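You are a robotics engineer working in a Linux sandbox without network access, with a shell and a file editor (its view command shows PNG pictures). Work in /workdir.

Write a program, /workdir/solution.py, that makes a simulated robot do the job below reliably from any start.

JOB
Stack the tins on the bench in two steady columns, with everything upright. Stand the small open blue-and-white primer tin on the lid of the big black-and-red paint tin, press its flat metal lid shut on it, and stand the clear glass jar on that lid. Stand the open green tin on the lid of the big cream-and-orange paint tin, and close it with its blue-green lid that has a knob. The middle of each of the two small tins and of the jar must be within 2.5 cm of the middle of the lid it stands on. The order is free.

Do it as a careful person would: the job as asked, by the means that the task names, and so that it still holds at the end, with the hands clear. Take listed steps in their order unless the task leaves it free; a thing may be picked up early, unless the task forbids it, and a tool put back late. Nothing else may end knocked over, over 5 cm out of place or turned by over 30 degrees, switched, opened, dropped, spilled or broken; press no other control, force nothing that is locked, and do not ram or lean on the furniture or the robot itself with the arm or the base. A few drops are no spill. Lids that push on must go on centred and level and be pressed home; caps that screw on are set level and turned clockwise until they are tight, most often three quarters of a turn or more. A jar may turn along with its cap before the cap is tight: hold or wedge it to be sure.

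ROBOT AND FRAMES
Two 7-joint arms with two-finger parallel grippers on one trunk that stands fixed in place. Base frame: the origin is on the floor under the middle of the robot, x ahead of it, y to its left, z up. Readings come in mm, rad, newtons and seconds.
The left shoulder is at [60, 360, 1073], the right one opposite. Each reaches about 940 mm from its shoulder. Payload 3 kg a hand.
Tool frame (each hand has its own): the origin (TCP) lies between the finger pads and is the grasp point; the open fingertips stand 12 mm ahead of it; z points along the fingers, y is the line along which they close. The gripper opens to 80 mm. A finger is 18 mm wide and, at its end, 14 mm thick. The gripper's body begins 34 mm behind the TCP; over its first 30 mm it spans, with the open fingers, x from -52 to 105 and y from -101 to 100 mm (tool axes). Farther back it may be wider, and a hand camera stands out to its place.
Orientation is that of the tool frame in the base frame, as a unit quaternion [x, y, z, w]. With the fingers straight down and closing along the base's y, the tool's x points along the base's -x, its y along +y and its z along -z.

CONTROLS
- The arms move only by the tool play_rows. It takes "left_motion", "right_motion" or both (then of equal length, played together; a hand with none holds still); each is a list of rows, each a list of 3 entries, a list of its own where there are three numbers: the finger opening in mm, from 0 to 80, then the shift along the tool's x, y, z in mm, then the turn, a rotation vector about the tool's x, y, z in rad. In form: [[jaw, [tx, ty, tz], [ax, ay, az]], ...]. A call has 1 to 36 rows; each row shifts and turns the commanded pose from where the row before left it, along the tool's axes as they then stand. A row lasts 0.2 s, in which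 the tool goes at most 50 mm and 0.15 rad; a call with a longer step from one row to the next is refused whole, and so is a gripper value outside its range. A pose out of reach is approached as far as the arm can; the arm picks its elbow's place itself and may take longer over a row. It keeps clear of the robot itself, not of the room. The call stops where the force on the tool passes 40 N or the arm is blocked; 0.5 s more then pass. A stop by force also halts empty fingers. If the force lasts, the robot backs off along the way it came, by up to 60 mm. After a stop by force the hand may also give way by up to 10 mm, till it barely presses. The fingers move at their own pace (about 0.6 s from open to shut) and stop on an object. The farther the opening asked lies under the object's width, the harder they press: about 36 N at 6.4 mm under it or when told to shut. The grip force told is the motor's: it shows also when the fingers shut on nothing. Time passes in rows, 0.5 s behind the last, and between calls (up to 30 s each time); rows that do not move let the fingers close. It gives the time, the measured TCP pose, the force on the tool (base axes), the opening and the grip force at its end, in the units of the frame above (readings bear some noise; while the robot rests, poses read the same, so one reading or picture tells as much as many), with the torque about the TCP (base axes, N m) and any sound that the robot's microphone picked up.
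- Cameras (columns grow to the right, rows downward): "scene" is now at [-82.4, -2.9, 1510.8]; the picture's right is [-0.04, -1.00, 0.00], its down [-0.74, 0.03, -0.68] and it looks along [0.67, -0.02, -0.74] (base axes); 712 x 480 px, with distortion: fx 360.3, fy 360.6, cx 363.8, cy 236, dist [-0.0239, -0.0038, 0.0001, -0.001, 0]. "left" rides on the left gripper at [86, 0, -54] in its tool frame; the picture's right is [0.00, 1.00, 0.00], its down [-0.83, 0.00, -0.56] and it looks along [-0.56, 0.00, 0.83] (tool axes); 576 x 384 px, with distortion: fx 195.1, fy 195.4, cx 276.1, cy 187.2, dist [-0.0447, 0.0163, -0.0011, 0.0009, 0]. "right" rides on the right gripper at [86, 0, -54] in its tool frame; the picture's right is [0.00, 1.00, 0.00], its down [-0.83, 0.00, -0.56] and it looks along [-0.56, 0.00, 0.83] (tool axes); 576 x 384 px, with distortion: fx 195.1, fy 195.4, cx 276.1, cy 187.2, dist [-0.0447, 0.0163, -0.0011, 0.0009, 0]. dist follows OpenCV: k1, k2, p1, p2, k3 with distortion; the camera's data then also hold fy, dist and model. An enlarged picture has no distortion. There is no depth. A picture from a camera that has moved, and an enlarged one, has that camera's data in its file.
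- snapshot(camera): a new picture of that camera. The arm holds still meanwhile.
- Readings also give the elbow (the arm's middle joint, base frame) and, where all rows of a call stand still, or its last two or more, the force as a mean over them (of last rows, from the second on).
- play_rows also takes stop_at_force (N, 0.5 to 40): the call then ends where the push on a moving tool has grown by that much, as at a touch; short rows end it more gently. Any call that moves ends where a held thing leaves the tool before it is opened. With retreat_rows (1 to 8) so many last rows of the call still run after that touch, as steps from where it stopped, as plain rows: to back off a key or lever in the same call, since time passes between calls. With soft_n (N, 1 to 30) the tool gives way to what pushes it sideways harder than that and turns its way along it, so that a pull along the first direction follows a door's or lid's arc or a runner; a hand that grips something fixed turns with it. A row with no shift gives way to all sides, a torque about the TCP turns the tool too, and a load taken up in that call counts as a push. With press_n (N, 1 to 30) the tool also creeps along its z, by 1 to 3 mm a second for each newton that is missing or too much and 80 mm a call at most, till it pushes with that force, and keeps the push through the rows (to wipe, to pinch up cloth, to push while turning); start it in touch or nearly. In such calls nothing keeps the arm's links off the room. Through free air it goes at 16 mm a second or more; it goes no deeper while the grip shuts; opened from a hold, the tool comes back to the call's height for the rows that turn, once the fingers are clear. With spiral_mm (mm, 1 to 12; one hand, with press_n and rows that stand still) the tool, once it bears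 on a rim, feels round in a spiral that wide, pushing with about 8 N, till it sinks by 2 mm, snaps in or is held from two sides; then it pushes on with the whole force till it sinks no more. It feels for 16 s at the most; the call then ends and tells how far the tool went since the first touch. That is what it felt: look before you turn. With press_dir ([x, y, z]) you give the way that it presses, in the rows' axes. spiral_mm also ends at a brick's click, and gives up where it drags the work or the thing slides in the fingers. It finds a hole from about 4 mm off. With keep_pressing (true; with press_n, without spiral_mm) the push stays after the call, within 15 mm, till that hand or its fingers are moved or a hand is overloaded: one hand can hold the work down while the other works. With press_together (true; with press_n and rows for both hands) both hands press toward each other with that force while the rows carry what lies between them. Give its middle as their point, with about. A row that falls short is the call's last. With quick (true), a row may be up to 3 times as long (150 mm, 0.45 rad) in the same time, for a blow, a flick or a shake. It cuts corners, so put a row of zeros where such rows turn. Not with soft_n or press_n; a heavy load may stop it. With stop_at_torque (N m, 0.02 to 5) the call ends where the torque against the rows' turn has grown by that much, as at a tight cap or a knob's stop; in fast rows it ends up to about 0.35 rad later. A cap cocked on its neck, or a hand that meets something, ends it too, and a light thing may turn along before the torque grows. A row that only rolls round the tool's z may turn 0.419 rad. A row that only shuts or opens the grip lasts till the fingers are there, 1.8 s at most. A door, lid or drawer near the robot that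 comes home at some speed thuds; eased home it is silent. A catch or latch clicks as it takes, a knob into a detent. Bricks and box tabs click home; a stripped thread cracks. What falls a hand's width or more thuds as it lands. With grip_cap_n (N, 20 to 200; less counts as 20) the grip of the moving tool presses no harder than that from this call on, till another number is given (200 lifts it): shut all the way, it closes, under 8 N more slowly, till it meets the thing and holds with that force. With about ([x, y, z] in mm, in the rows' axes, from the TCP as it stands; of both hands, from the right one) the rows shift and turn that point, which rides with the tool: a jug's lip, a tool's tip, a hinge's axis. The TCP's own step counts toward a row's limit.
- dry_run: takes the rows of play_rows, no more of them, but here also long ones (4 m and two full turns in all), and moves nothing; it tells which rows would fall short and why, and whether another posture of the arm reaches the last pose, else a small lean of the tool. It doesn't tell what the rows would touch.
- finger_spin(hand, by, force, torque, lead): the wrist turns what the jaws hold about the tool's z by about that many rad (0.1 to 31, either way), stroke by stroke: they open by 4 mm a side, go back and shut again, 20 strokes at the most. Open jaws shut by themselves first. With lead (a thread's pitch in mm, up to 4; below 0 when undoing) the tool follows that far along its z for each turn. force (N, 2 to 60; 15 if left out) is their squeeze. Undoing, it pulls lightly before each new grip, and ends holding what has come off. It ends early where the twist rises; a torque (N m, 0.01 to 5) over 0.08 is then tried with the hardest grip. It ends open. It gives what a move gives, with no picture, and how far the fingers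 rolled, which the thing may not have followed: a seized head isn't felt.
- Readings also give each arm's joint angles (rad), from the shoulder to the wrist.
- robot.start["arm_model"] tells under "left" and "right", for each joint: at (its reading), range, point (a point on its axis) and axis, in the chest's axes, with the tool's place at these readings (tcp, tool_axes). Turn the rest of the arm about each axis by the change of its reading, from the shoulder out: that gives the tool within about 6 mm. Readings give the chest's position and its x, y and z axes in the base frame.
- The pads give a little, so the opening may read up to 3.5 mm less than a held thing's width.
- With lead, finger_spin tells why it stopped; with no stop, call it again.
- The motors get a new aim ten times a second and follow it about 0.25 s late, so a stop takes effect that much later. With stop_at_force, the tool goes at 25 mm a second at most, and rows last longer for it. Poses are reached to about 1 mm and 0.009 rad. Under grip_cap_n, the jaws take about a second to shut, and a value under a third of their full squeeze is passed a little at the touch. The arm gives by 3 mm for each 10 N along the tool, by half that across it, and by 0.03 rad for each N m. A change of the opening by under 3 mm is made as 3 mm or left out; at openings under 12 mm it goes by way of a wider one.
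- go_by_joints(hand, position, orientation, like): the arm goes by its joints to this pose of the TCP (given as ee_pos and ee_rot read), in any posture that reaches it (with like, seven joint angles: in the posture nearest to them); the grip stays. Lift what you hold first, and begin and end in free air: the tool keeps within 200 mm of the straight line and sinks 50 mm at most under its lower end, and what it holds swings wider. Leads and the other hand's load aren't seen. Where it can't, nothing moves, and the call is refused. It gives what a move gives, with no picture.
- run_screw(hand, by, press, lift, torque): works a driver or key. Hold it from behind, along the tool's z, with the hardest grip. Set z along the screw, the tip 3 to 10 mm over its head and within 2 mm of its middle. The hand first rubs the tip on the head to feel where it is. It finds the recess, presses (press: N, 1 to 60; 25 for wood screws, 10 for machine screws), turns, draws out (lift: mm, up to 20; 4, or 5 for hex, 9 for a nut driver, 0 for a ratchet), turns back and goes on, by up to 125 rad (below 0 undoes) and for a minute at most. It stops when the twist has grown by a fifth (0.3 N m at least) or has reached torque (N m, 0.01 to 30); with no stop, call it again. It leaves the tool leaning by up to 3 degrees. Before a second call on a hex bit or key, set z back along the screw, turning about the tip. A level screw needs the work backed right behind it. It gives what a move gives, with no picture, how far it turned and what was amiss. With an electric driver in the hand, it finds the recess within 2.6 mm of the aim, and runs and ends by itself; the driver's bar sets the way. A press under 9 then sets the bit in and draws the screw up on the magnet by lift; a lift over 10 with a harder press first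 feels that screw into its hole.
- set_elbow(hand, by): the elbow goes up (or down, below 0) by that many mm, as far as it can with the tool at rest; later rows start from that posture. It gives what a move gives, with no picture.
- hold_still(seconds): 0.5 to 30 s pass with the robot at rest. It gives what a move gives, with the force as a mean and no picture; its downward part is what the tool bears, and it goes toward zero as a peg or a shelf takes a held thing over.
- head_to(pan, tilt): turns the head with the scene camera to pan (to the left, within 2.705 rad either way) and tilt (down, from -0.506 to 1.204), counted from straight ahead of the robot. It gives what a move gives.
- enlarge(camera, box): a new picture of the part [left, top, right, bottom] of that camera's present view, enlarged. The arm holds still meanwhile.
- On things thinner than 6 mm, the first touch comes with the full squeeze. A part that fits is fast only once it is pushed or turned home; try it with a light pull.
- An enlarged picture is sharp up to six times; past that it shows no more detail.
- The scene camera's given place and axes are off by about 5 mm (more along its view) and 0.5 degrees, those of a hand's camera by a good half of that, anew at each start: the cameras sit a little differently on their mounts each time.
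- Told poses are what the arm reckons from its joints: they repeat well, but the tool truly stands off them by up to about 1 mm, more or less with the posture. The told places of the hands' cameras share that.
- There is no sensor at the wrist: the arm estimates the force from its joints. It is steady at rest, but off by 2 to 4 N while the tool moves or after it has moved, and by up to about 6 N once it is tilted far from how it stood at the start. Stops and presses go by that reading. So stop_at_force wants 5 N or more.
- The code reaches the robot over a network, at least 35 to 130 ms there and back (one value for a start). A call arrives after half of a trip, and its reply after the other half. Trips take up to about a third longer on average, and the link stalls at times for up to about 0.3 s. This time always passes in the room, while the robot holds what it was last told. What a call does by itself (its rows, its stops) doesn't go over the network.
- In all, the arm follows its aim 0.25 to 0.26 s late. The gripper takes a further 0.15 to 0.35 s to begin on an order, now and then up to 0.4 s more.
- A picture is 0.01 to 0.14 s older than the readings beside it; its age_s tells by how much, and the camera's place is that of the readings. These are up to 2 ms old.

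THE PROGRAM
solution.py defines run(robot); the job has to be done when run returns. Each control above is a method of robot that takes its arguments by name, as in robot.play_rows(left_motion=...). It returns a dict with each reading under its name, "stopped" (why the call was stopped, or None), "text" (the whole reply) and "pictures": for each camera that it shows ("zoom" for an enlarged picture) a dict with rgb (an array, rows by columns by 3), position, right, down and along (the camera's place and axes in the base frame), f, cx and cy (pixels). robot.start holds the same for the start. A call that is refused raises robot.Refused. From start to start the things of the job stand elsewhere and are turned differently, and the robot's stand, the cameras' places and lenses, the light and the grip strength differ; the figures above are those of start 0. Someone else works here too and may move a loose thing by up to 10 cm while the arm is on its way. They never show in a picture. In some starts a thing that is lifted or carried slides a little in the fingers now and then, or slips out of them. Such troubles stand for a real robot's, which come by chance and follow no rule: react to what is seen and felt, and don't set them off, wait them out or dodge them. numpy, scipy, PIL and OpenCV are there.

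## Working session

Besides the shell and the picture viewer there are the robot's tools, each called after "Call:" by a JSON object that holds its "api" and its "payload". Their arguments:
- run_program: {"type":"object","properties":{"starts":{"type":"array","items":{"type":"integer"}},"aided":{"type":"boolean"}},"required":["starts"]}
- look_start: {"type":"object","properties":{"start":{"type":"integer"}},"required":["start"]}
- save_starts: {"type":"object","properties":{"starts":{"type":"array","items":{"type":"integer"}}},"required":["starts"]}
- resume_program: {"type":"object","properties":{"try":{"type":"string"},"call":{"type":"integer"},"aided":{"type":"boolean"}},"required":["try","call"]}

Start 0 reads:
time_s: 0.0
left_ee_pos: [540.8, 270.7, 1180.1]
left_ee_rot: [-0.001, 1.0, 0.001, 0.0]
left_force: [0.0, 0.0, 0.0]
left_ft_torque: [0.0, 0.0, 0.0]
left_width: 79.9
left_grasp_force: 0.0
left_joint angles: [0.091, -0.23, 0.084, 2.042, 0.017, 1.33, 0.169]
left_elbow: [68.2, 352.0, 1399.0]
right_ee_pos: [519.9, -212.5, 1233.5]
right_ee_rot: [0.0, 1.0, 0.0, 0.0]
right_force: [0.0, 0.0, 0.0]
right_ft_torque: [0.0, 0.0, 0.0]
right_width: 79.9
right_grasp_force: 0.0
right_joint angles: [0.14, -0.244, 0.148, 1.92, 0.035, 1.464, 0.279]
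right_elbow: [60.9, -348.0, 1399.1]
chest position: [0.0, 0.0, 1072.9]
chest axes: [[1.0, -0.0002, 0.0], [0.0002, 1.0, 0.0], [0.0, 0.0, 1.0]]
head pan, tilt: [-0.035, 0.829]
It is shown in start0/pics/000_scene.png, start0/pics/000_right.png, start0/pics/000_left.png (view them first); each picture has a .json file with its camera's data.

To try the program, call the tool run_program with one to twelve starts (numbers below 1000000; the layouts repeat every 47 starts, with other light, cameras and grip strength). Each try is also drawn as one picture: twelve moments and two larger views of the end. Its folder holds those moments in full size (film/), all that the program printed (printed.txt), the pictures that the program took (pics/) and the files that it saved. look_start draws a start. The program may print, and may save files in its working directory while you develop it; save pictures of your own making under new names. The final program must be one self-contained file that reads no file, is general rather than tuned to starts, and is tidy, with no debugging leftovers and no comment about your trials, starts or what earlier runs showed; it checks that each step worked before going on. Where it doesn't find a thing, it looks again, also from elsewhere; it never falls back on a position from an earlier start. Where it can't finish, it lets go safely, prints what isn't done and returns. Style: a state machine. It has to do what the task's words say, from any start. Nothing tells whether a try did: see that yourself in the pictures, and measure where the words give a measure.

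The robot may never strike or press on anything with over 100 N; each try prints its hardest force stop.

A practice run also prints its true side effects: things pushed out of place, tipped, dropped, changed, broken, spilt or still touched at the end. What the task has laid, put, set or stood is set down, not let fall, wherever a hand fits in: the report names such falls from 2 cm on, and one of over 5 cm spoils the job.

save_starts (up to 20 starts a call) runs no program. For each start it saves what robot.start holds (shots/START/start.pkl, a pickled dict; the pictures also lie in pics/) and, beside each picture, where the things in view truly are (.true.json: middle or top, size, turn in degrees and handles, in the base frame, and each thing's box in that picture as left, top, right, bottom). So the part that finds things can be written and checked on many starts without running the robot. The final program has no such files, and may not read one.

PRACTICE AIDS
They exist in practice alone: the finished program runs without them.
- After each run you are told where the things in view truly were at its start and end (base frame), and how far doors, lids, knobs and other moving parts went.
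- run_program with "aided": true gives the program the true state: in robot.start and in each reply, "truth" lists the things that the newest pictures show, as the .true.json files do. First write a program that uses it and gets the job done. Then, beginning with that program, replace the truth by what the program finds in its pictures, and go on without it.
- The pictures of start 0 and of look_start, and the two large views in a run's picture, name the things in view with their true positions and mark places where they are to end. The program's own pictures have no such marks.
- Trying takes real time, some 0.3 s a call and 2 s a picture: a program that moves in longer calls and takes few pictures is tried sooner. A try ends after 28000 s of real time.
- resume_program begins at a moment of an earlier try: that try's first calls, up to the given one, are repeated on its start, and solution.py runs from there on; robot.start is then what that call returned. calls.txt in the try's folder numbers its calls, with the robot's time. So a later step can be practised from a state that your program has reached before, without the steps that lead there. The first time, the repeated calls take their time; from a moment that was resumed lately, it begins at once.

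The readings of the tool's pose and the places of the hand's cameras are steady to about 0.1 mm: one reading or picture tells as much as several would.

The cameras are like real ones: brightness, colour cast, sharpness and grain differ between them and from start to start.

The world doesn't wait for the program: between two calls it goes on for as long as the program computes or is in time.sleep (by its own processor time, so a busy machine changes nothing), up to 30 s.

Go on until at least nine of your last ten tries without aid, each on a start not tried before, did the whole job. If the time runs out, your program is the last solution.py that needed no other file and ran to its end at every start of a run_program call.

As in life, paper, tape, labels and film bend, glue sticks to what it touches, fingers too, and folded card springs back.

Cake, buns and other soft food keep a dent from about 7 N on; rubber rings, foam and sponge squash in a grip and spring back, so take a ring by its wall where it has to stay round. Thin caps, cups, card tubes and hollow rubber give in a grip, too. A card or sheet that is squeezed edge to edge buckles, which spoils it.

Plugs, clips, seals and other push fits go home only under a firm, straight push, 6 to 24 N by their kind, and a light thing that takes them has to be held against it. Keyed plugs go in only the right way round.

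```bash
cd /workdir; ls -laR . | head -50; nproc; free -g; python3 -c "import cv2,numpy,scipy;print(cv2.__version__,numpy.__version__,scipy.__version__)"; for f in start0/pics/*.json; do echo $f; cat $f; echo; done
```

```text
.:
total 16
drwxr-xr-x  4 agent agent 4096 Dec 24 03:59 .
drwxr-xr-x 22 root  root  4096 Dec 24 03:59 ..
drwxr-xr-x  2 agent agent 4096 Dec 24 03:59 pics
drwxr-xr-x  3 agent agent 4096 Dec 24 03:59 start0

./pics:
total 8
drwxr-xr-x 2 agent agent 4096 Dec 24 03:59 .
drwxr-xr-x 4 agent agent 4096 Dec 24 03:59 ..

./start0:
total 12
drwxr-xr-x 3 agent agent 4096 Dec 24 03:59 .
drwxr-xr-x 4 agent agent 4096 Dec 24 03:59 ..
drwxr-xr-x 2 agent agent 4096 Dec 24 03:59 pics

./start0/pics:
total 1224
drwxr-xr-x 2 agent agent   4096 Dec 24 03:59 .
drwxr-xr-x 3 agent agent   4096 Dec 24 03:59 ..
-rw-r--r-- 1 agent agent    268 Jan  1  1970 000_left.json
-rw-r--r-- 1 agent agent 349378 Jan  1  1970 000_left.png
-rw-r--r-- 1 agent agent    273 Jan  1  1970 000_right.json
-rw-r--r-- 1 agent agent 356530 Jan  1  1970 000_right.png
-rw-r--r-- 1 agent agent    275 Jan  1  1970 000_scene.json
-rw-r--r-- 1 agent agent 516964 Jan  1  1970 000_scene.png
2
               total        used        free      shared  buff/cache   available
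Mem:               3           0           3           0           0           3
Swap:              0           0           0
4.12.0 2.3.5 1.16.1
start0/pics/000_left.json
{"position": [454.4, 271.2, 1234.9], "right": [-0.001, 1.0, 0.0013], "down": [0.8271, 0.0001, 0.562], "along": [0.562, 0.0016, -0.8271], "f": 195.1, "cx": 276.1, "cy": 187.2, "fy": 195.4, "dist": [-0.0447, 0.0163, -0.0011, 0.0009, 0], "model": "radial", "age_s": 0.04}
start0/pics/000_right.json
{"position": [434.1, -213.6, 1287.2], "right": [-0.0005, 1.0, -0.001], "down": [0.8266, 0.001, 0.5628], "along": [0.5628, -0.0005, -0.8266], "f": 195.1, "cx": 276.1, "cy": 187.2, "fy": 195.4, "dist": [-0.0447, 0.0163, -0.0011, 0.0009, 0], "model": "radial", "age_s": 0.043}
start0/pics/000_scene.json
{"position": [-82.4, -2.9, 1510.8], "right": [-0.0358, -0.9994, 0.0], "down": [-0.7372, 0.0264, -0.6751], "along": [0.6747, -0.0242, -0.7377], "f": 360.3, "cx": 363.8, "cy": 236.0, "fy": 360.6, "dist": [-0.0239, -0.0038, 0.0001, -0.001, 0], "model": "radial", "age_s": 0.015}
```

View /workdir/start0/pics/000_scene.png

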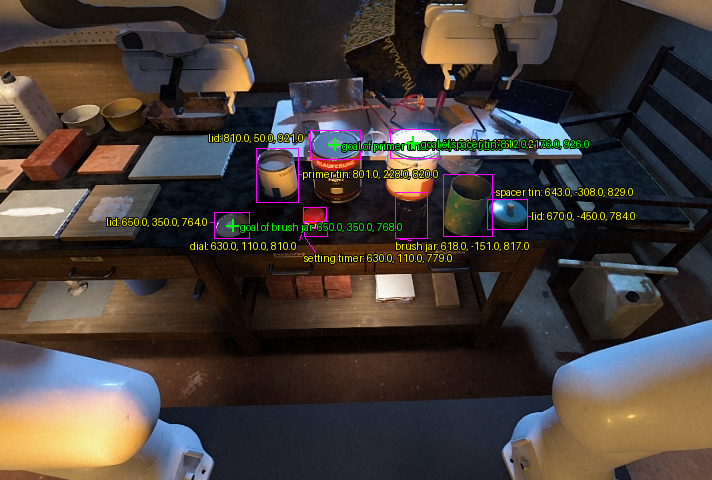

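View /workdir/start0/pics/000_left.png

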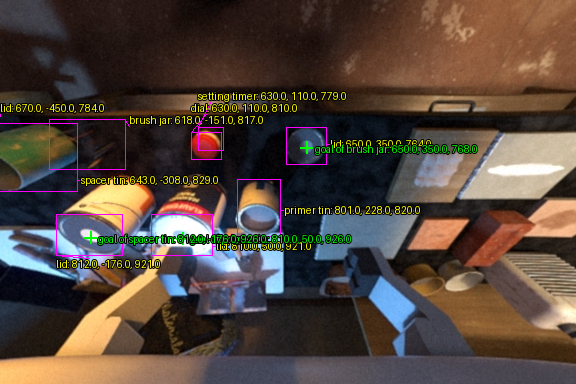

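View /workdir/start0/pics/000_right.png

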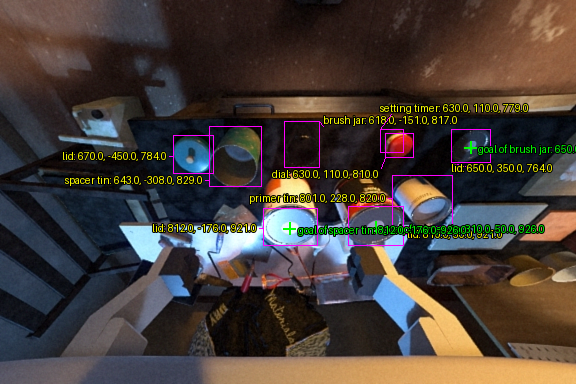

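Call:
{"api": "save_starts", "payload": {"starts": [0,1,2,3,4,5,6,7,8,9,10,11,12,13,14,15,16,17,18,19]}}

```text
shots/0: start.pkl, pics/000_scene.true.json, pics/000_right.true.json, pics/000_left.true.json
shots/1: start.pkl, pics/000_scene.true.json, pics/000_right.true.json, pics/000_left.true.json
shots/2: start.pkl, pics/000_scene.true.json, pics/000_right.true.json, pics/000_left.true.json
shots/3: start.pkl, pics/000_scene.true.json, pics/000_right.true.json, pics/000_left.true.json
shots/4: start.pkl, pics/000_scene.true.json, pics/000_right.true.json, pics/000_left.true.json
shots/5: start.pkl, pics/000_scene.true.json, pics/000_right.true.json, pics/000_left.true.json
shots/6: start.pkl, pics/000_scene.true.json, pics/000_right.true.json, pics/000_left.true.json
shots/7: start.pkl, pics/000_scene.true.json, pics/000_right.true.json, pics/000_left.true.json
shots/8: start.pkl, pics/000_scene.true.json, pics/000_right.true.json, pics/000_left.true.json
shots/9: start.pkl, pics/000_scene.true.json, pics/000_right.true.json, pics/000_left.true.json
shots/10: start.pkl, pics/000_scene.true.json, pics/000_right.true.json, pics/000_left.true.json
shots/11: start.pkl, pics/000_scene.true.json, pics/000_right.true.json, pics/000_left.true.json
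shots/12: start.pkl, pics/000_scene.true.json, pics/000_right.true.json, pics/000_left.true.json
shots/13: start.pkl, pics/000_scene.true.json, pics/000_right.true.json, pics/000_left.true.json
shots/14: start.pkl, pics/000_scene.true.json, pics/000_right.true.json, pics/000_left.true.json
shots/15: start.pkl, pics/000_scene.true.json, pics/000_right.true.json, pics/000_left.true.json
shots/16: start.pkl, pics/000_scene.true.json, pics/000_right.true.json, pics/000_left.true.json
shots/17: start.pkl, pics/000_scene.true.json, pics/000_right.true.json, pics/000_left.true.json
shots/18: start.pkl, pics/000_scene.true.json, pics/000_right.true.json, pics/000_left.true.json
shots/19: start.pkl, pics/000_scene.true.json, pics/000_right.true.json, pics/000_left.true.json
```

```bash
cd /workdir; ls shots/0 shots/0/pics; python3 -m json.tool shots/0/pics/000_scene.true.json | tr -d ' \n' | sed 's/{"name/\n{"name/g'; echo; python3 -c "
import pickle
d=pickle.load(open('shots/0/start.pkl','rb'))
for k,v in d.items():
    if k=='pictures':
        for c,p in v.items(): print(c,{a:(b if a!='rgb' else (b.shape,b.dtype)) for a,b in p.items()})
    else: print(k,':',v)
"
```

```text
shots/0:
pics
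start.pkl

shots/0/pics:
000_left.json
000_left.png
000_left.true.json
000_right.json
000_right.png
000_right.true.json
000_scene.json
000_scene.png
000_scene.true.json
{"time_s":0.0,"things":[
{"name":"primertin","centre":[801.0,228.0,820.0],"size":[106.0,106.0,117.0],"yaw":87.0,"tilt":0,"foot_top_z":[762.0,879.0],"box":[256,148,298,202]},
{"name":"lid","centre":[810.0,50.0,921.0],"size":[147.0,147.0,4.0],"yaw":-90.0,"tilt":0,"foot_top_z":[920.0,923.0],"box":[310,130,360,159]},
{"name":"lid","centre":[650.0,350.0,764.0],"size":[105.0,105.0,4.0],"yaw":-90.0,"tilt":0,"foot_top_z":[762.0,765.0],"box":[214,212,249,238]},
{"name":"brushjar","centre":[618.0,-151.0,817.0],"size":[76.0,76.0,110.0],"yaw":-96.0,"tilt":0,"foot_top_z":[762.0,872.0],"box":[395,192,427,238]},
{"name":"spacertin","centre":[643.0,-308.0,829.0],"size":[106.0,106.0,135.0],"yaw":33.0,"tilt":0,"foot_top_z":[762.0,897.0],"box":[443,174,492,236]},
{"name":"lid","centre":[812.0,-176.0,921.0],"size":[147.0,147.0,4.0],"yaw":-2.0,"tilt":0,"foot_top_z":[920.0,923.0],"box":[390,129,439,158]},
{"name":"lid","centre":[670.0,-450.0,784.0],"size":[112.0,112.0,44.0],"yaw":-90.0,"tilt":0,"foot_top_z":[762.0,806.0],"handles":[[670.0,-450.0,801.0]],"box":[487,199,527,229]},
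{"name":"dial","centre":[630.0,110.0,810.0],"moves":"turns","axis":[0.0,0.0,-1.0],"pivot":[630.0,110.0,801.0],"now":0.0,"shut_open":[0.0,355.0],"box":[303,207,326,228]},
{"name":"settingtimer","centre":[630.0,110.0,779.0],"size":[62.0,62.0,34.0],"yaw":-90.0,"tilt":0,"foot_top_z":[762.0,796.0],"box":[304,221,327,236]}]}
stopped : None
text : time_s: 0.0
left_ee_pos: [540.8, 270.7, 1180.1]
left_ee_rot: [-0.001, 1.0, 0.001, 0.0]
left_force: [0.0, 0.0, 0.0]
left_ft_torque: [0.0, 0.0, 0.0]
left_width: 79.9
left_grasp_force: 0.0
left_joint angles: [0.091, -0.23, 0.084, 2.042, 0.017, 1.33, 0.169]
left_elbow: [68.2, 352.0, 1399.0]
right_ee_pos: [519.9, -212.5, 1233.5]
right_ee_rot: [0.0, 1.0, 0.0, 0.0]
right_force: [0.0, 0.0, 0.0]
right_ft_torque: [0.0, 0.0, 0.0]
right_width: 79.9
right_grasp_force: 0.0
right_joint angles: [0.14, -0.244, 0.148, 1.92, 0.035, 1.464, 0.279]
right_elbow: [60.9, -348.0, 1399.1]
chest position: [0.0, 0.0, 1072.9]
chest axes: [[1.0, -0.0002, 0.0], [0.0002, 1.0, 0.0], [0.0, 0.0, 1.0]]
head pan, tilt: [-0.035, 0.829]
time_s : 0.0
left_ee_pos : [540.8, 270.7, 1180.1]
left_ee_rot : [-0.001, 1.0, 0.001, 0.0]
left_force : [0.0, 0.0, 0.0]
left_ft_torque : [0.0, 0.0, 0.0]
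left_width : 79.9
left_grasp_force : 0.0
left_joint angles : [0.091, -0.23, 0.084, 2.042, 0.017, 1.33, 0.169]
left_elbow : [68.2, 352.0, 1399.0]
right_ee_pos : [519.9, -212.5, 1233.5]
right_ee_rot : [0.0, 1.0, 0.0, 0.0]
right_force : [0.0, 0.0, 0.0]
right_ft_torque : [0.0, 0.0, 0.0]
right_width : 79.9
right_grasp_force : 0.0
right_joint angles : [0.14, -0.244, 0.148, 1.92, 0.035, 1.464, 0.279]
right_elbow : [60.9, -348.0, 1399.1]
chest position : [0.0, 0.0, 1072.9]
chest axes : [[1.0, -0.0002, 0.0], [0.0002, 1.0, 0.0], [0.0, 0.0, 1.0]]
head pan, tilt : [-0.035, 0.829]
scene {'position': array([ -82.4,   -2.9, 1510.8]), 'right': array([-0.0358, -0.9994,  0.    ]), 'down': array([-0.7372,  0.0264, -0.6751]), 'along': array([ 0.6747, -0.0242, -0.7377]), 'f': 360.3, 'cx': 363.8, 'cy': 236.0, 'fy': 360.6, 'dist': array([-0.0239, -0.0038,  0.0001, -0.001 ,  0.    ]), 'model': 'radial', 'age_s': 0.015, 'rgb': ((480, 712, 3), dtype('uint8'))}
right {'position': array([ 434.1, -213.6, 1287.2]), 'right': array([-5.e-04,  1.e+00, -1.e-03]), 'down': array([0.8266, 0.001 , 0.5628]), 'along': array([ 5.628e-01, -5.000e-04, -8.266e-01]), 'f': 195.1, 'cx': 276.1, 'cy': 187.2, 'fy': 195.4, 'dist': array([-0.0447,  0.0163, -0.0011,  0.0009,  0.    ]), 'model': 'radial', 'age_s': 0.043, 'rgb': ((384, 576, 3), dtype('uint8'))}
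left {'position': array([ 454.4,  271.2, 1234.9]), 'right': array([-0.001 ,  1.    ,  0.0013]), 'down': array([8.271e-01, 1.000e-04, 5.620e-01]), 'along': array([ 0.562 ,  0.0016, -0.8271]), 'f': 195.1, 'cx': 276.1, 'cy': 187.2, 'fy': 195.4, 'dist': array([-0.0447,  0.0163, -0.0011,  0.0009,  0.    ]), 'model': 'radial', 'age_s': 0.04, 'rgb': ((384, 576, 3), dtype('uint8'))}
arm_model : {'left': {'at': [0.09163, -0.22969, 0.08343, 2.04221, 0.01763, 1.32959, 0.17], 'range': [[-2.86234, 2.86234], [-1.72788, 1.72788], [-2.86234, 2.86234], [0.10472, 3.03687], [-2.86234, 2.86234], [-0.57596, 3.12414], [-3.64774, 2.07694]], 'point': [[60.0, 360.0, 0.0], [60.0, 360.0, 0.0], [-11.7, 366.6, 307.7], [67.4, 352.4, 326.4], [454.2, 285.1, 314.3], [454.2, 285.1, 314.3], [540.9, 270.5, 207.2]], 'axis': [[0.0, 0.0, -1.0], [0.0915, 0.9958, 0.0], [0.2268, -0.0208, -0.9737], [0.172, 0.9849, 0.019], [-0.9571, 0.1625, 0.24], [0.1679, 0.9858, 0.0019], [0.0008, -0.002, 1.0]], 'slides': [False, False, False, False, False, False, False], 'tcp': [540.8, 270.7, 107.2], 'tool_axes': [[-1.0, -0.0014, 0.0008], [-0.0014, 1.0, 0.002], [-0.0008, 0.002, -1.0]]}, 'right': {'at': [0.14032, -0.2447, 0.14818, 1.91986, 0.03578, 1.46381, 0.27978], 'range': [[-2.86234, 2.86234], [-1.72788, 1.72788], [-2.86234, 2.86234], [0.10472, 3.03687], [-2.86234, 2.86234], [-0.57596, 3.12414], [-3.64774, 2.07694]], 'point': [[60.0, -360.0, 0.0], [60.0, -360.0, 0.0], [-15.8, -370.7, 306.6], [60.9, -347.6, 326.4], [435.4, -236.7, 367.4], [435.4, -236.7, 367.4], [520.0, -212.4, 260.4]], 'axis': [[0.0, 0.0, 1.0], [-0.1398, 0.9902, 0.0], [-0.24, -0.0339, 0.9702], [-0.2801, 0.9593, -0.0358], [0.9555, 0.275, -0.1067], [-0.2766, 0.961, -0.0003], [0.0001, -0.0002, -1.0]], 'slides': [False, False, False, False, False, False, False],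 'tcp': [520.0, -212.4, 160.4], 'tool_axes': [[-1.0, -0.0005, -0.0001], [-0.0005, 1.0, -0.0002], [0.0001, -0.0002, -1.0]]}}
```

Call:
{"api": "save_starts", "payload": {"starts": [20,21,22,23,24,25,26,27,28,29,30,31,32,33,34,35,36,37,38,39]}}

```text
shots/20: start.pkl, pics/000_scene.true.json, pics/000_right.true.json, pics/000_left.true.json
shots/21: start.pkl, pics/000_scene.true.json, pics/000_right.true.json, pics/000_left.true.json
shots/22: start.pkl, pics/000_scene.true.json, pics/000_right.true.json, pics/000_left.true.json
shots/23: start.pkl, pics/000_scene.true.json, pics/000_right.true.json, pics/000_left.true.json
shots/24: start.pkl, pics/000_scene.true.json, pics/000_right.true.json, pics/000_left.true.json
shots/25: start.pkl, pics/000_scene.true.json, pics/000_right.true.json, pics/000_left.true.json
shots/26: start.pkl, pics/000_scene.true.json, pics/000_right.true.json, pics/000_left.true.json
shots/27: start.pkl, pics/000_scene.true.json, pics/000_right.true.json, pics/000_left.true.json
shots/28: start.pkl, pics/000_scene.true.json, pics/000_right.true.json, pics/000_left.true.json
shots/29: start.pkl, pics/000_scene.true.json, pics/000_right.true.json, pics/000_left.true.json
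shots/30: start.pkl, pics/000_scene.true.json, pics/000_right.true.json, pics/000_left.true.json
shots/31: start.pkl, pics/000_scene.true.json, pics/000_right.true.json, pics/000_left.true.json
shots/32: start.pkl, pics/000_scene.true.json, pics/000_right.true.json, pics/000_left.true.json
shots/33: start.pkl, pics/000_scene.true.json, pics/000_right.true.json, pics/000_left.true.json
shots/34: start.pkl, pics/000_scene.true.json, pics/000_right.true.json, pics/000_left.true.json
shots/35: start.pkl, pics/000_scene.true.json, pics/000_right.true.json, pics/000_left.true.json
shots/36: start.pkl, pics/000_scene.true.json, pics/000_right.true.json, pics/000_left.true.json
shots/37: start.pkl, pics/000_scene.true.json, pics/000_right.true.json, pics/000_left.true.json
shots/38: start.pkl, pics/000_scene.true.json, pics/000_right.true.json, pics/000_left.true.json
shots/39: start.pkl, pics/000_scene.true.json, pics/000_right.true.json, pics/000_left.true.json
```

```bash
cd /workdir; cat > summ.py <<'E'
import json,pickle,glob,sys
for s in sorted(int(p.split('/')[1]) for p in glob.glob('shots/*')):
    T={}
    for c in ['scene','left','right']:
        for t in json.load(open(f'shots/{s}/pics/000_{c}.true.json'))['things']:
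            T[(t['name'],tuple(t['centre']))]=t
    d=pickle.load(open(f'shots/{s}/start.pkl','rb'))
    print(s,d['left_ee_pos'],d['right_ee_pos'],d['chest position'],d['head pan, tilt'], d['pictures']['scene']['rgb'].shape, d['pictures']['scene']['f'],d['pictures']['left']['f'])
    for k,t in T.items():
        if 'size' in t: print('    ',t['name'],[int(x) for x in t['centre']],[int(x) for x in t['size']],t['yaw'],t['foot_top_z'])
E
python3 summ.py | head -150
```

```text
0 [540.8, 270.7, 1180.1] [519.9, -212.5, 1233.5] [0.0, 0.0, 1072.9] [-0.035, 0.829] (480, 712, 3) 360.3 195.1
     primer tin [801, 228, 820] [106, 106, 117] 87.0 [762.0, 879.0]
     lid [810, 50, 921] [147, 147, 4] -90.0 [920.0, 923.0]
     lid [650, 350, 764] [105, 105, 4] -90.0 [762.0, 765.0]
     brush jar [618, -151, 817] [76, 76, 110] -96.0 [762.0, 872.0]
     spacer tin [643, -308, 829] [106, 106, 135] 33.0 [762.0, 897.0]
     lid [812, -176, 921] [147, 147, 4] -2.0 [920.0, 923.0]
     lid [670, -450, 784] [112, 112, 44] -90.0 [762.0, 806.0]
     setting timer [630, 110, 779] [62, 62, 34] -90.0 [762.0, 796.0]
1 [588.6, 350.2, 1146.9] [477.9, -84.1, 1192.4] [0.0, 0.2, 1072.9] [0.014, 0.674] (480, 712, 3) 323.7 195.1
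     primer tin [719, 519, 820] [106, 106, 117] -180.0 [762.0, 879.0]
     lid [787, 116, 921] [147, 147, 4] -97.0 [920.0, 923.0]
     lid [650, 400, 764] [105, 105, 4] -90.0 [762.0, 765.0]
     brush jar [619, 33, 817] [76, 76, 110] 152.0 [762.0, 872.0]
     spacer tin [652, -230, 829] [106, 106, 135] -30.0 [762.0, 897.0]
     lid [830, -83, 921] [147, 147, 4] 176.0 [920.0, 923.0]
     lid [670, -400, 784] [112, 112, 44] -90.0 [762.0, 806.0]
     setting timer [630, 160, 779] [62, 62, 34] -90.0 [762.0, 796.0]
     masonry paint tin [787, 116, 840] [148, 148, 157] -97.0 [762.0, 919.0]
2 [620.1, 312.9, 1158.5] [584.4, -161.0, 1183.7] [-0.1, 0.1, 1073.1] [0.134, 0.695] (480, 712, 3) 330.1 195.1
     primer tin [743, 279, 820] [106, 106, 117] -82.0 [762.0, 879.0]
     lid [810, 100, 921] [147, 147, 4] -90.0 [920.0, 923.0]
     lid [650, 400, 764] [105, 105, 4] -90.0 [762.0, 765.0]
     brush jar [653, -4, 817] [76, 76, 110] -53.0 [762.0, 872.0]
     spacer tin [625, -179, 829] [106, 106, 135] 56.0 [762.0, 897.0]
     lid [831, -133, 921] [147, 147, 4] 3.0 [920.0, 923.0]
     lid [670, -400, 784] [112, 112, 44] -90.0 [762.0, 806.0]
     setting timer [630, 160, 779] [62, 62, 34] -90.0 [762.0, 796.0]
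     emulsion tin [831, -133, 840] [148, 148, 157] 3.0 [762.0, 919.0]
     masonry paint tin [810, 100, 840] [148, 148, 157] -90.0 [762.0, 919.0]
3 [587.3, 274.5, 1215.7] [568.3, -286.7, 1221.6] [0.1, -0.1, 1073.0] [-0.024, 0.812] (480, 712, 3) 302.8 195.1
     primer tin [703, 325, 820] [106, 106, 117] -178.0 [762.0, 879.0]
     lid [689, 41, 921] [147, 147, 4] -86.0 [920.0, 923.0]
     lid [550, 350, 764] [105, 105, 4] -90.0 [762.0, 765.0]
     brush jar [509, -192, 817] [76, 76, 110] -134.0 [762.0, 872.0]
     spacer tin [630, -300, 829] [106, 106, 135] -90.0 [762.0, 897.0]
     lid [730, -150, 921] [147, 147, 4] -90.0 [920.0, 923.0]
     lid [570, -450, 784] [112, 112, 44] -90.0 [762.0, 806.0]
4 [478.4, 191.8, 1162.2] [525.4, -258.0, 1210.4] [0.0, 0.2, 1072.8] [0.106, 0.871] (480, 712, 3) 307.5 195.1
     primer tin [604, 206, 820] [106, 106, 117] 21.0 [762.0, 879.0]
     lid [593, 42, 921] [147, 147, 4] -84.0 [920.0, 923.0]
     lid [450, 350, 764] [105, 105, 4] -90.0 [762.0, 765.0]
     brush jar [457, -227, 817] [76, 76, 110] 109.0 [762.0, 872.0]
     spacer tin [600, -309, 829] [106, 106, 135] -95.0 [762.0, 897.0]
     lid [630, -150, 921] [147, 147, 4] -90.0 [920.0, 923.0]
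     lid [470, -450, 784] [112, 112, 44] -90.0 [762.0, 806.0]
     masonry paint tin [593, 42, 840] [148, 148, 157] -84.0 [762.0, 919.0]
     setting timer [430, 110, 779] [62, 62, 34] -90.0 [762.0, 796.0]
     emulsion tin [630, -150, 840] [148, 148, 157] -90.0 [762.0, 919.0]
5 [539.6, 283.7, 1160.9] [579.8, -175.1, 1248.5] [-0.0, 0.0, 1072.9] [0.058, 0.506] (480, 712, 3) 300.0 195.1
     primer tin [776, 435, 820] [106, 106, 117] -88.0 [762.0, 879.0]
     lid [810, 100, 921] [147, 147, 4] -90.0 [920.0, 923.0]
     lid [650, 400, 764] [105, 105, 4] -90.0 [762.0, 765.0]
     brush jar [662, -14, 817] [76, 76, 110] 75.0 [762.0, 872.0]
     spacer tin [620, -252, 829] [106, 106, 135] 178.0 [762.0, 897.0]
     lid [833, -89, 921] [147, 147, 4] 162.0 [920.0, 923.0]
     lid [670, -400, 784] [112, 112, 44] -90.0 [762.0, 806.0]
     setting timer [630, 160, 779] [62, 62, 34] -90.0 [762.0, 796.0]
6 [460.5, 293.7, 1166.2] [478.8, -77.2, 1219.0] [-0.1, 0.1, 1073.0] [0.066, 0.616] (480, 712, 3) 351.8 195.1
     primer tin [799, 548, 820] [106, 106, 117] 179.0 [762.0, 879.0]
     lid [780, 206, 921] [147, 147, 4] -4.0 [920.0, 923.0]
     lid [650, 450, 764] [105, 105, 4] -90.0 [762.0, 765.0]
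     brush jar [639, 83, 817] [76, 76, 110] -170.0 [762.0, 872.0]
     spacer tin [644, -181, 829] [106, 106, 135] 163.0 [762.0, 897.0]
     lid [830, -50, 921] [147, 147, 4] -90.0 [920.0, 923.0]
     lid [670, -350, 784] [112, 112, 44] -90.0 [762.0, 806.0]
     setting timer [630, 210, 779] [62, 62, 34] -90.0 [762.0, 796.0]
7 [634.3, 243.9, 1189.1] [499.2, -185.6, 1176.5] [-0.0, 0.1, 1072.9] [-0.201, 0.66] (480, 712, 3) 381.0 195.1
     primer tin [776, 322, 820] [106, 106, 117] -154.0 [762.0, 879.0]
     lid [783, 80, 921] [147, 147, 4] -18.0 [920.0, 923.0]
     lid [650, 350, 764] [105, 105, 4] -90.0 [762.0, 765.0]
     brush jar [682, -114, 817] [76, 76, 110] -156.0 [762.0, 872.0]
     spacer tin [635, -304, 829] [106, 106, 135] -162.0 [762.0, 897.0]
     lid [830, -174, 921] [147, 147, 4] 85.0 [920.0, 923.0]
     lid [670, -450, 784] [112, 112, 44] -90.0 [762.0, 806.0]
     masonry paint tin [783, 80, 840] [148, 148, 157] -18.0 [762.0, 919.0]
     setting timer [630, 110, 779] [62, 62, 34] -90.0 [762.0, 796.0]
8 [471.5, 291.2, 1199.4] [574.8, -96.0, 1146.9] [0.0, 0.1, 1073.0] [0.038, 0.887] (480, 712, 3) 341.2 195.1
     primer tin [639, 535, 820] [106, 106, 117] 1.0 [762.0, 879.0]
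     lid [729, 183, 921] [147, 147, 4] -1.0 [920.0, 923.0]
     lid [600, 400, 764] [105, 105, 4] -90.0 [762.0, 765.0]
     brush jar [616, -66, 817] [76, 76, 110] 95.0 [762.0, 872.0]
     spacer tin [578, -222, 829] [106, 106, 135] -22.0 [762.0, 897.0]
     lid [772, -119, 921] [147, 147, 4] 62.0 [920.0, 923.0]
     lid [620, -400, 784] [112, 112, 44] -90.0 [762.0, 806.0]
     emulsion tin [772, -119, 840] [148, 148, 157] 62.0 [762.0, 919.0]
     setting timer [580, 160, 779] [62, 62, 34] -90.0 [762.0, 796.0]
9 [548.6, 359.8, 1173.2] [513.2, -101.7, 1168.8] [-0.0, 0.1, 1073.0] [0.072, 0.597] (480, 712, 3) 344.4 195.1
     primer tin [621, 512, 820] [106, 106, 117] 88.0 [762.0, 879.0]
     lid [736, 269, 921] [147, 147, 4] 85.0 [920.0, 923.0]
     lid [600, 400, 764] [105, 105, 4] -90.0 [762.0, 765.0]
     brush jar [567, 57, 817] [76, 76, 110] -35.0 [762.0, 872.0]
     spacer tin [612, -235, 829] [106, 106, 135] 104.0 [762.0, 897.0]
     lid [745, -65, 921] [147, 147, 4] 0.0 [920.0, 923.0]
     lid [620, -400, 784] [112, 112, 44] -90.0 [762.0, 806.0]
     masonry paint tin [736, 269, 840] [148, 148, 157] 85.0 [762.0, 919.0]
     emulsion tin [745, -65, 840] [148, 148, 157] 0.0 [762.0, 919.0]
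     setting timer [580, 160, 779] [62, 62, 34] -90.0 [762.0, 796.0]
10 [585.3, 241.4, 1189.7] [558.2, -208.8, 1187.7] [0.0, -0.1, 1072.9] [-0.117, 0.691] (480, 712, 3) 331.1 195.1
     primer tin [615, 473, 820] [106, 106, 117] 12.0 [762.0, 879.0]
     lid [620, 100, 921] [147, 147, 4] -17.0 [920.0, 923.0]
     lid [500, 300, 764] [105, 105, 4] -90.0 [762.0, 765.0]
     brush jar [537, -164, 817] [76, 76, 110] -119.0 [762.0, 872.0]
     spacer tin [496, -316, 829] [106, 106, 135] 39.0 [762.0, 897.0]
     lid [680, -200, 921] [147, 147, 4] -90.0 [920.0, 923.0]
     lid [520, -500, 784] [112, 112, 44] -90.0 [762.0, 806.0]
     emulsion tin [680, -200, 840] [148, 148, 157] -90.0 [762.0, 919.0]
     masonry paint tin [620, 100, 840] [148, 148, 157] -17.0 [762.0, 919.0]
11 [603.8, 246.5, 1171.5] [580.8, -174.6, 1241.4] [-0.0, -0.1, 1073.1] [-0.077, 0.785] (480, 712, 3) 361.9 195.1
     primer tin [745, 324, 820] [106, 106, 117] -60.0 [762.0, 879.0]
     lid [735, 87, 921] [147, 147, 4] -100.0 [920.0, 923.0]
     lid [600, 400, 764] [105, 105, 4] -90.0 [762.0, 765.0]
     brush jar [640, -134, 817] [76, 76, 110] -176.0 [762.0, 872.0]
     spacer tin [603, -257, 829] [106, 106, 135] -21.0 [762.0, 897.0]
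     lid [780, -100, 921] [147, 147, 4] -90.0 [920.0, 923.0]
     lid [620, -400, 784] [112, 112, 44] -90.0 [762.0, 806.0]
     setting timer [580, 160, 779] [62, 62, 34] -90.0 [762.0, 796.0]
     masonry paint tin [735, 87, 840] [148, 148, 157] -100.0 [762.0, 919.0]
12 [622.1, 285.1, 1154.8] [576.0, -188.0, 1150.8] [-0.1, 0.0, 1073.0] [0.14, 0.597] (480, 712, 3) 348.6 195.1
     primer tin [794, 378, 820] [106, 106, 117] -24.0 [762.0, 879.0]
     lid [783, 115, 921] [147, 147, 4] 17.0 [920.0, 923.0]
     lid [650, 400, 764] [105, 105, 4] -90.0 [762.0, 765.0]
     brush jar [618, -80, 817] [76, 76, 110] 104.0 [762.0, 872.0]
     spacer tin [649, -240, 829] [106, 106, 135] -85.0 [762.0, 897.0]
     lid [830, -100, 921] [147, 147, 4] -90.0 [920.0, 923.0]
     lid [670, -400, 784] [112, 112, 44] -90.0 [762.0, 806.0]
     setting timer [630, 160, 779] [62, 62, 34] -90.0 [762.0, 796.0]
     masonry paint tin [783, 115, 840] [148, 148, 157] 17.0 [762.0, 919.0]
     emulsion tin [830, -100, 840] [148, 148, 157] -90.0 [762.0, 919.0]
13 [477.8, 307.4, 1185.0] [574.6, -167.1, 1245.0] [0.1, 0.1, 1073.0] [-0.007, 0.836] (480, 712, 3) 357.0 195.1
     primer tin [699, 479, 820] [106, 106, 117] 112.0 [762.0, 879.0]
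     lid [780, 63, 921] [147, 147, 4] -13.0 [920.0, 923.0]
     lid [650, 350, 764] [105, 105, 4] -90.0 [762.0, 765.0]
     brush jar [607, -58, 817] [76, 76, 110] 126.0 [762.0, 872.0]
     spacer tin [628, -257, 829] [106, 106, 135] -121.0 [762.0, 897.0]
     lid [834, -171, 921] [147, 147, 4] 92.0 [920.0, 923.0]
     lid [670, -450, 784] [112, 112, 44] -90.0 [762.0, 806.0]
14 [544.1, 292.2, 1209.9] [534.5, -238.3, 1200.0] [0.1, 0.2, 1073.0] [0.052, 0.761] (480, 712, 3) 378.2 195.1
     primer tin [657, 308, 820] [106, 106, 117] 124.0 [762.0, 879.0]
     lid [640, 74, 921] [147, 147, 4] 81.0 [920.0, 923.0]
     lid [500, 400, 764] [105, 105, 4] -90.0 [762.0, 765.0]
     brush jar [486, 16, 817] [76, 76, 110] -133.0 [762.0, 872.0]
     spacer tin [475, -255, 829] [106, 106, 135] 113.0 [762.0, 897.0]
     lid [680, -100, 921] [147, 147, 4] -90.0 [920.0, 923.0]
     lid [520, -400, 784] [112, 112, 44] -90.0 [762.0, 806.0]
     emulsion tin [680, -100, 840] [148, 148, 157] -90.0 [762.0, 919.0]
15 [432.4, 290.4, 1144.9] [549.1, -98.4, 1241.3] [0.2, 0.1, 1073.2] [0.152, 0.661] (480, 712, 3) 392.6 195.1
     primer tin [793, 299, 820] [106, 106, 117] 143.0 [762.0, 879.0]
     lid [769, 125, 921] [147, 147, 4] 168.0 [920.0, 923.0]
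     lid [650, 450, 764] [105, 105, 4] -90.0 [762.0, 765.0]Traceback (most recent call last):
  File "/workdir/summ.py", line 10, in <module>
    if 'size' in t: print('    ',t['name'],[int(x) for x in t['centre']],[int(x) for x in t['size']],t['yaw'],t['foot_top_z'])
                    ~~~~~^^^^^^^^^^^^^^^^^^^^^^^^^^^^^^^^^^^^^^^^^^^^^^^^^^^^^^^^^^^^^^^^^^^^^^^^^^^^^^^^^^^^^^^^^^^^^^^^^^^^^
BrokenPipeError: [Errno 32] Broken pipe
```

Call:
{"api": "save_starts", "payload": {"starts": [40,41,42,43,44,45,46,47,48,49,50,51]}}

```text
shots/40: start.pkl, pics/000_scene.true.json, pics/000_right.true.json, pics/000_left.true.json
shots/41: start.pkl, pics/000_scene.true.json, pics/000_right.true.json, pics/000_left.true.json
shots/42: start.pkl, pics/000_scene.true.json, pics/000_right.true.json, pics/000_left.true.json
shots/43: start.pkl, pics/000_scene.true.json, pics/000_right.true.json, pics/000_left.true.json
shots/44: start.pkl, pics/000_scene.true.json, pics/000_right.true.json, pics/000_left.true.json
shots/45: start.pkl, pics/000_scene.true.json, pics/000_right.true.json, pics/000_left.true.json
shots/46: start.pkl, pics/000_scene.true.json, pics/000_right.true.json, pics/000_left.true.json
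shots/47: start.pkl, pics/000_scene.true.json, pics/000_right.true.json, pics/000_left.true.json
shots/48: start.pkl, pics/000_scene.true.json, pics/000_right.true.json, pics/000_left.true.json
shots/49: start.pkl, pics/000_scene.true.json, pics/000_right.true.json, pics/000_left.true.json
shots/50: start.pkl, pics/000_scene.true.json, pics/000_right.true.json, pics/000_left.true.json
shots/51: start.pkl, pics/000_scene.true.json, pics/000_right.true.json, pics/000_left.true.json
```

```bash
cd /workdir; cat > common.py <<'E'
import json,pickle,glob,sys
import numpy as np
def key_things(things):
    out={}
    big=[]
    for t in things:
        if 'size' not in t: continue
        n=t['name']; sz=t['size']
        if n=='primer tin': out['primer']=t
        elif n=='brush jar': out['jar']=t
        elif n=='spacer tin': out['green']=t
        elif n=='setting timer': out['timer']=t
        elif n=='lid':
            m=sorted(sz)[1]
            if m>130:
                if not any(abs(b['centre'][1]-t['centre'][1])<20 for b in big): big.append(t)
            elif 'handles' in t: out['klid']=t
            else: out['flid']=t
        elif n in('emulsion tin','masonry paint tin'): pass
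        else: out[n]=t
    big.sort(key=lambda t:-t['centre'][1])
    if len(big)==2: out['black'],out['cream']=big
    return out
def truth(s):
    L=[]
    for c in ['scene','left','right']:
        L+=json.load(open(f'shots/{s}/pics/000_{c}.true.json'))['things']
    return key_things(L)
def start(s): return pickle.load(open(f'shots/{s}/start.pkl','rb'))
def starts(): return sorted(int(p.split('/')[1]) for p in glob.glob('shots/*'))
E
python3 -c "
from common import *
K=['primer','flid','black','jar','green','klid','cream','timer']
print(K)
for s in starts():
    T=truth(s)
    print('%2d'%s,' '.join('%4d,%4d |'%tuple(T[k]['centre'][:2]) if k in T else '    ?     |' for k in K),T['primer']['foot_top_z'],[k for k in T if k not in K])
"
```

```text
['primer', 'flid', 'black', 'jar', 'green', 'klid', 'cream', 'timer']
 0  801, 228 |  650, 350 |  810,  50 |  618,-151 |  643,-308 |  670,-450 |  812,-176 |  630, 110 | [762.0, 879.0] []
 1  719, 519 |  650, 400 |  787, 116 |  619,  33 |  652,-230 |  670,-400 |  830, -83 |  630, 160 | [762.0, 879.0] []
 2  743, 279 |  650, 400 |  810, 100 |  653,  -4 |  625,-179 |  670,-400 |  831,-133 |  630, 160 | [762.0, 879.0] []
 3  703, 325 |  550, 350 |  689,  41 |  509,-192 |  630,-300 |  570,-450 |  730,-150 |     ?     | [762.0, 879.0] []
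 4  604, 206 |  450, 350 |  593,  42 |  457,-227 |  600,-309 |  470,-450 |  630,-150 |  430, 110 | [762.0, 879.0] []
 5  776, 435 |  650, 400 |  810, 100 |  662, -14 |  620,-252 |  670,-400 |  833, -89 |  630, 160 | [762.0, 879.0] []
 6  799, 548 |  650, 450 |  780, 206 |  639,  83 |  644,-181 |  670,-350 |  830, -50 |  630, 210 | [762.0, 879.0] []
 7  776, 322 |  650, 350 |  783,  80 |  682,-114 |  635,-304 |  670,-450 |  830,-174 |  630, 110 | [762.0, 879.0] []
 8  639, 535 |  600, 400 |  729, 183 |  616, -66 |  578,-222 |  620,-400 |  772,-119 |  580, 160 | [762.0, 879.0] []
 9  621, 512 |  600, 400 |  736, 269 |  567,  57 |  612,-235 |  620,-400 |  745, -65 |  580, 160 | [762.0, 879.0] []
10  615, 473 |  500, 300 |  620, 100 |  537,-164 |  496,-316 |  520,-500 |  680,-200 |     ?     | [762.0, 879.0] []
11  745, 324 |  600, 400 |  735,  87 |  640,-134 |  603,-257 |  620,-400 |  780,-100 |  580, 160 | [762.0, 879.0] []
12  794, 378 |  650, 400 |  783, 115 |  618, -80 |  649,-240 |  670,-400 |  830,-100 |  630, 160 | [762.0, 879.0] []
13  699, 479 |  650, 350 |  780,  63 |  607, -58 |  628,-257 |  670,-450 |  834,-171 |     ?     | [762.0, 879.0] []
14  657, 308 |  500, 400 |  640,  74 |  486,  16 |  475,-255 |  520,-400 |  680,-100 |     ?     | [762.0, 879.0] []
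15  793, 299 |  650, 450 |  769, 125 |  601,-214 |  628, -67 |  670,-350 |  830, -50 |  630, 210 | [762.0, 879.0] []
16  771, 324 |  600, 350 |  723, 140 |  561,-312 |  606,-161 |  620,-450 |  780,-150 |     ?     | [762.0, 879.0] []
17  766, 325 |  600, 350 |  731, 102 |  630,-138 |  652,-307 |  620,-450 |  785,-119 |     ?     | [762.0, 879.0] []
18  650, 577 |  600, 450 |  739, 164 |  607, -32 |  622,-177 |  620,-350 |  780, -50 |  580, 210 | [762.0, 879.0] []
19  784, 309 |  600, 350 |  760,  50 |  598, -27 |  577,-276 |  620,-450 |  725,-267 |  580, 110 | [762.0, 879.0] []
20  547, 328 |  450, 450 |  584, 173 |  458,-106 |  591,-204 |  470,-350 |  630, -50 |     ?     | [762.0, 879.0] []
21  804, 305 |  650, 400 |  786, 133 |  618, -10 |  657,-177 |  670,-400 |  824,-130 |  630, 160 | [762.0, 879.0] []
22  782, 498 |  650, 400 |  755, 109 |  631,-102 |  650,-252 |  670,-400 |  799, -77 |  630, 160 | [762.0, 879.0] []
23  740, 300 |  600, 400 |  760, 100 |  555, -23 |  579,-254 |  620,-400 |  774, -90 |  580, 160 | [762.0, 879.0] []
24  844, 349 |  650, 400 |  810, 100 |  675,  70 |  646,-217 |  670,-400 |  813, -91 |     ?     | [762.0, 879.0] []
25  793, 358 |  600, 400 |  732,  94 |  642,-135 |  680,-250 |  620,-400 |  780,-100 |     ?     | [762.0, 879.0] []
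26  783, 356 |  600, 450 |  760, 150 |  617,  35 |  583,-145 |  620,-350 |  780, -50 |     ?     | [762.0, 879.0] []
27  737, 333 |  600, 350 |  760,  50 |  608, -29 |  600,-208 |  620,-450 |  780,-150 |  580, 110 | [762.0, 879.0] []
28  726, 373 |  600, 350 |  742, 101 |  585,-219 |  715,-319 |  620,-450 |  724, -78 |  580, 110 | [762.0, 879.0] []
29  739, 351 |  600, 400 |  742, 152 |  582,-113 |  689,-257 |  620,-400 |  750,-106 |  580, 160 | [762.0, 879.0] []
30  858, -88 |  707,-141 |  608,-467 |  423,-420 |  272,-561 |  156,-721 |  481,-622 |     ?     | [762.0, 879.0] []
31  726, 329 |  600, 350 |  760,  50 |  585,  20 |  583,-232 |  620,-450 |  754,-156 |     ?     | [762.0, 879.0] []
32  759, 592 |  650, 450 |  784, 219 |  613, -44 |  801,-378 |  670,-350 |  816, -38 |  630, 210 | [762.0, 879.0] []
33  728, 303 |  600, 400 |  741, 119 |  581,   3 |  711,-263 |  620,-400 |  739, -88 |     ?     | [762.0, 879.0] []
34  726, 501 |  600, 400 |  760, 100 |  562,-185 |  715,-257 |  620,-400 |  780,-100 |     ?     | [762.0, 879.0] []
35  750, 335 |  600, 350 |  714,  92 |  645, -84 |  602,-257 |  620,-450 |  780,-150 |     ?     | [762.0, 879.0] []
36  774, 335 |  600, 400 |  726, 137 |  569, -62 |  642,-238 |  620,-400 |  757, -71 |     ?     | [762.0, 879.0] []
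37  752, 320 |  600, 400 |  712, 139 |  549, -15 |  720,-263 |  620,-400 |  735, -85 |  580, 160 | [762.0, 879.0] []
38  717, 432 |  600, 400 |  760, 100 |  573,-127 |  692,-251 |  620,-400 |  780, -76 |  580, 160 | [762.0, 879.0] []
39  732, 469 |  600, 400 |  742, 254 |  557,  39 |  628,-260 |  620,-400 |  780,-100 |     ?     | [762.0, 879.0] []
40  787, 380 |  600, 400 |  760, 100 |  590, -14 |  601,-236 |  620,-400 |  780,-100 |     ?     | [762.0, 879.0] []
41  759, 425 |  600, 450 |  730, 151 |  625, -12 |  633,-203 |  620,-350 |  780, -50 |  580, 210 | [762.0, 879.0] []
42  802, 359 |  650, 450 |  810, 150 |  643,  61 |  711,-216 |  670,-350 |  830, -50 |     ?     | [762.0, 879.0] []
43  527, 407 |  400, 400 |  560, 100 |  418,  54 |  375,-248 |  420,-400 |  580,-100 |  380, 160 | [762.0, 879.0] []
44  635, 499 |  600, 350 |  721, 138 |  615,-132 |  607,-277 |  620,-450 |  780,-150 |     ?     | [762.0, 879.0] []
45  798, 383 |  650, 400 |  776, 141 |  625, -74 |  668,-253 |  670,-400 |  828, -73 |     ?     | [762.0, 879.0] []
46  782, 420 |  650, 450 |  759, 217 |  621,  34 |  629,-222 |  670,-350 |  782, -20 |     ?     | [762.0, 879.0] []
47  801, 228 |  650, 350 |  810,  50 |  618,-151 |  643,-308 |  670,-450 |  812,-176 |  630, 110 | [762.0, 879.0] []
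48  719, 519 |  650, 400 |  787, 116 |  619,  33 |  652,-230 |  670,-400 |  830, -83 |     ?     | [762.0, 879.0] []
49  743, 279 |  650, 400 |  810, 100 |  653,  -4 |  625,-179 |  670,-400 |  831,-133 |  630, 160 | [762.0, 879.0] []
50  703, 325 |  550, 350 |  689,  41 |  509,-192 |  630,-300 |  570,-450 |  730,-150 |  530, 110 | [762.0, 879.0] []
51  604, 206 |  450, 350 |  593,  42 |  457,-227 |  600,-309 |  470,-450 |  630,-150 |     ?     | [762.0, 879.0] []
```

```bash
cd /workdir; mkdir -p v; cat > mont.py <<'E'
from common import *
import cv2
def mont(ims,cols):
    h=max(i.shape[0] for i in ims); w=max(i.shape[1] for i in ims)
    rows=(len(ims)+cols-1)//cols
    M=np.zeros((rows*h,cols*w,3),np.uint8)
    for k,i in enumerate(ims):
        M[k//cols*h:k//cols*h+i.shape[0],k%cols*w:k%cols*w+i.shape[1]]=i
    return M
def save(n,rgb): cv2.imwrite(n,rgb[...,::-1])
def lab(im,t):
    im=np.ascontiguousarray(im).copy(); cv2.putText(im,str(t),(5,20),0,0.6,(255,255,0),2); return im
if __name__=='__main__':
    cam=sys.argv[1]; ss=[int(x) for x in sys.argv[3:]]
    save(sys.argv[2],mont([lab(start(s)['pictures'][cam]['rgb'],s) for s in ss],2))
E
python3 mont.py scene v/a.png 0 3 30 43 9 16
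```

```text
(no output)
```

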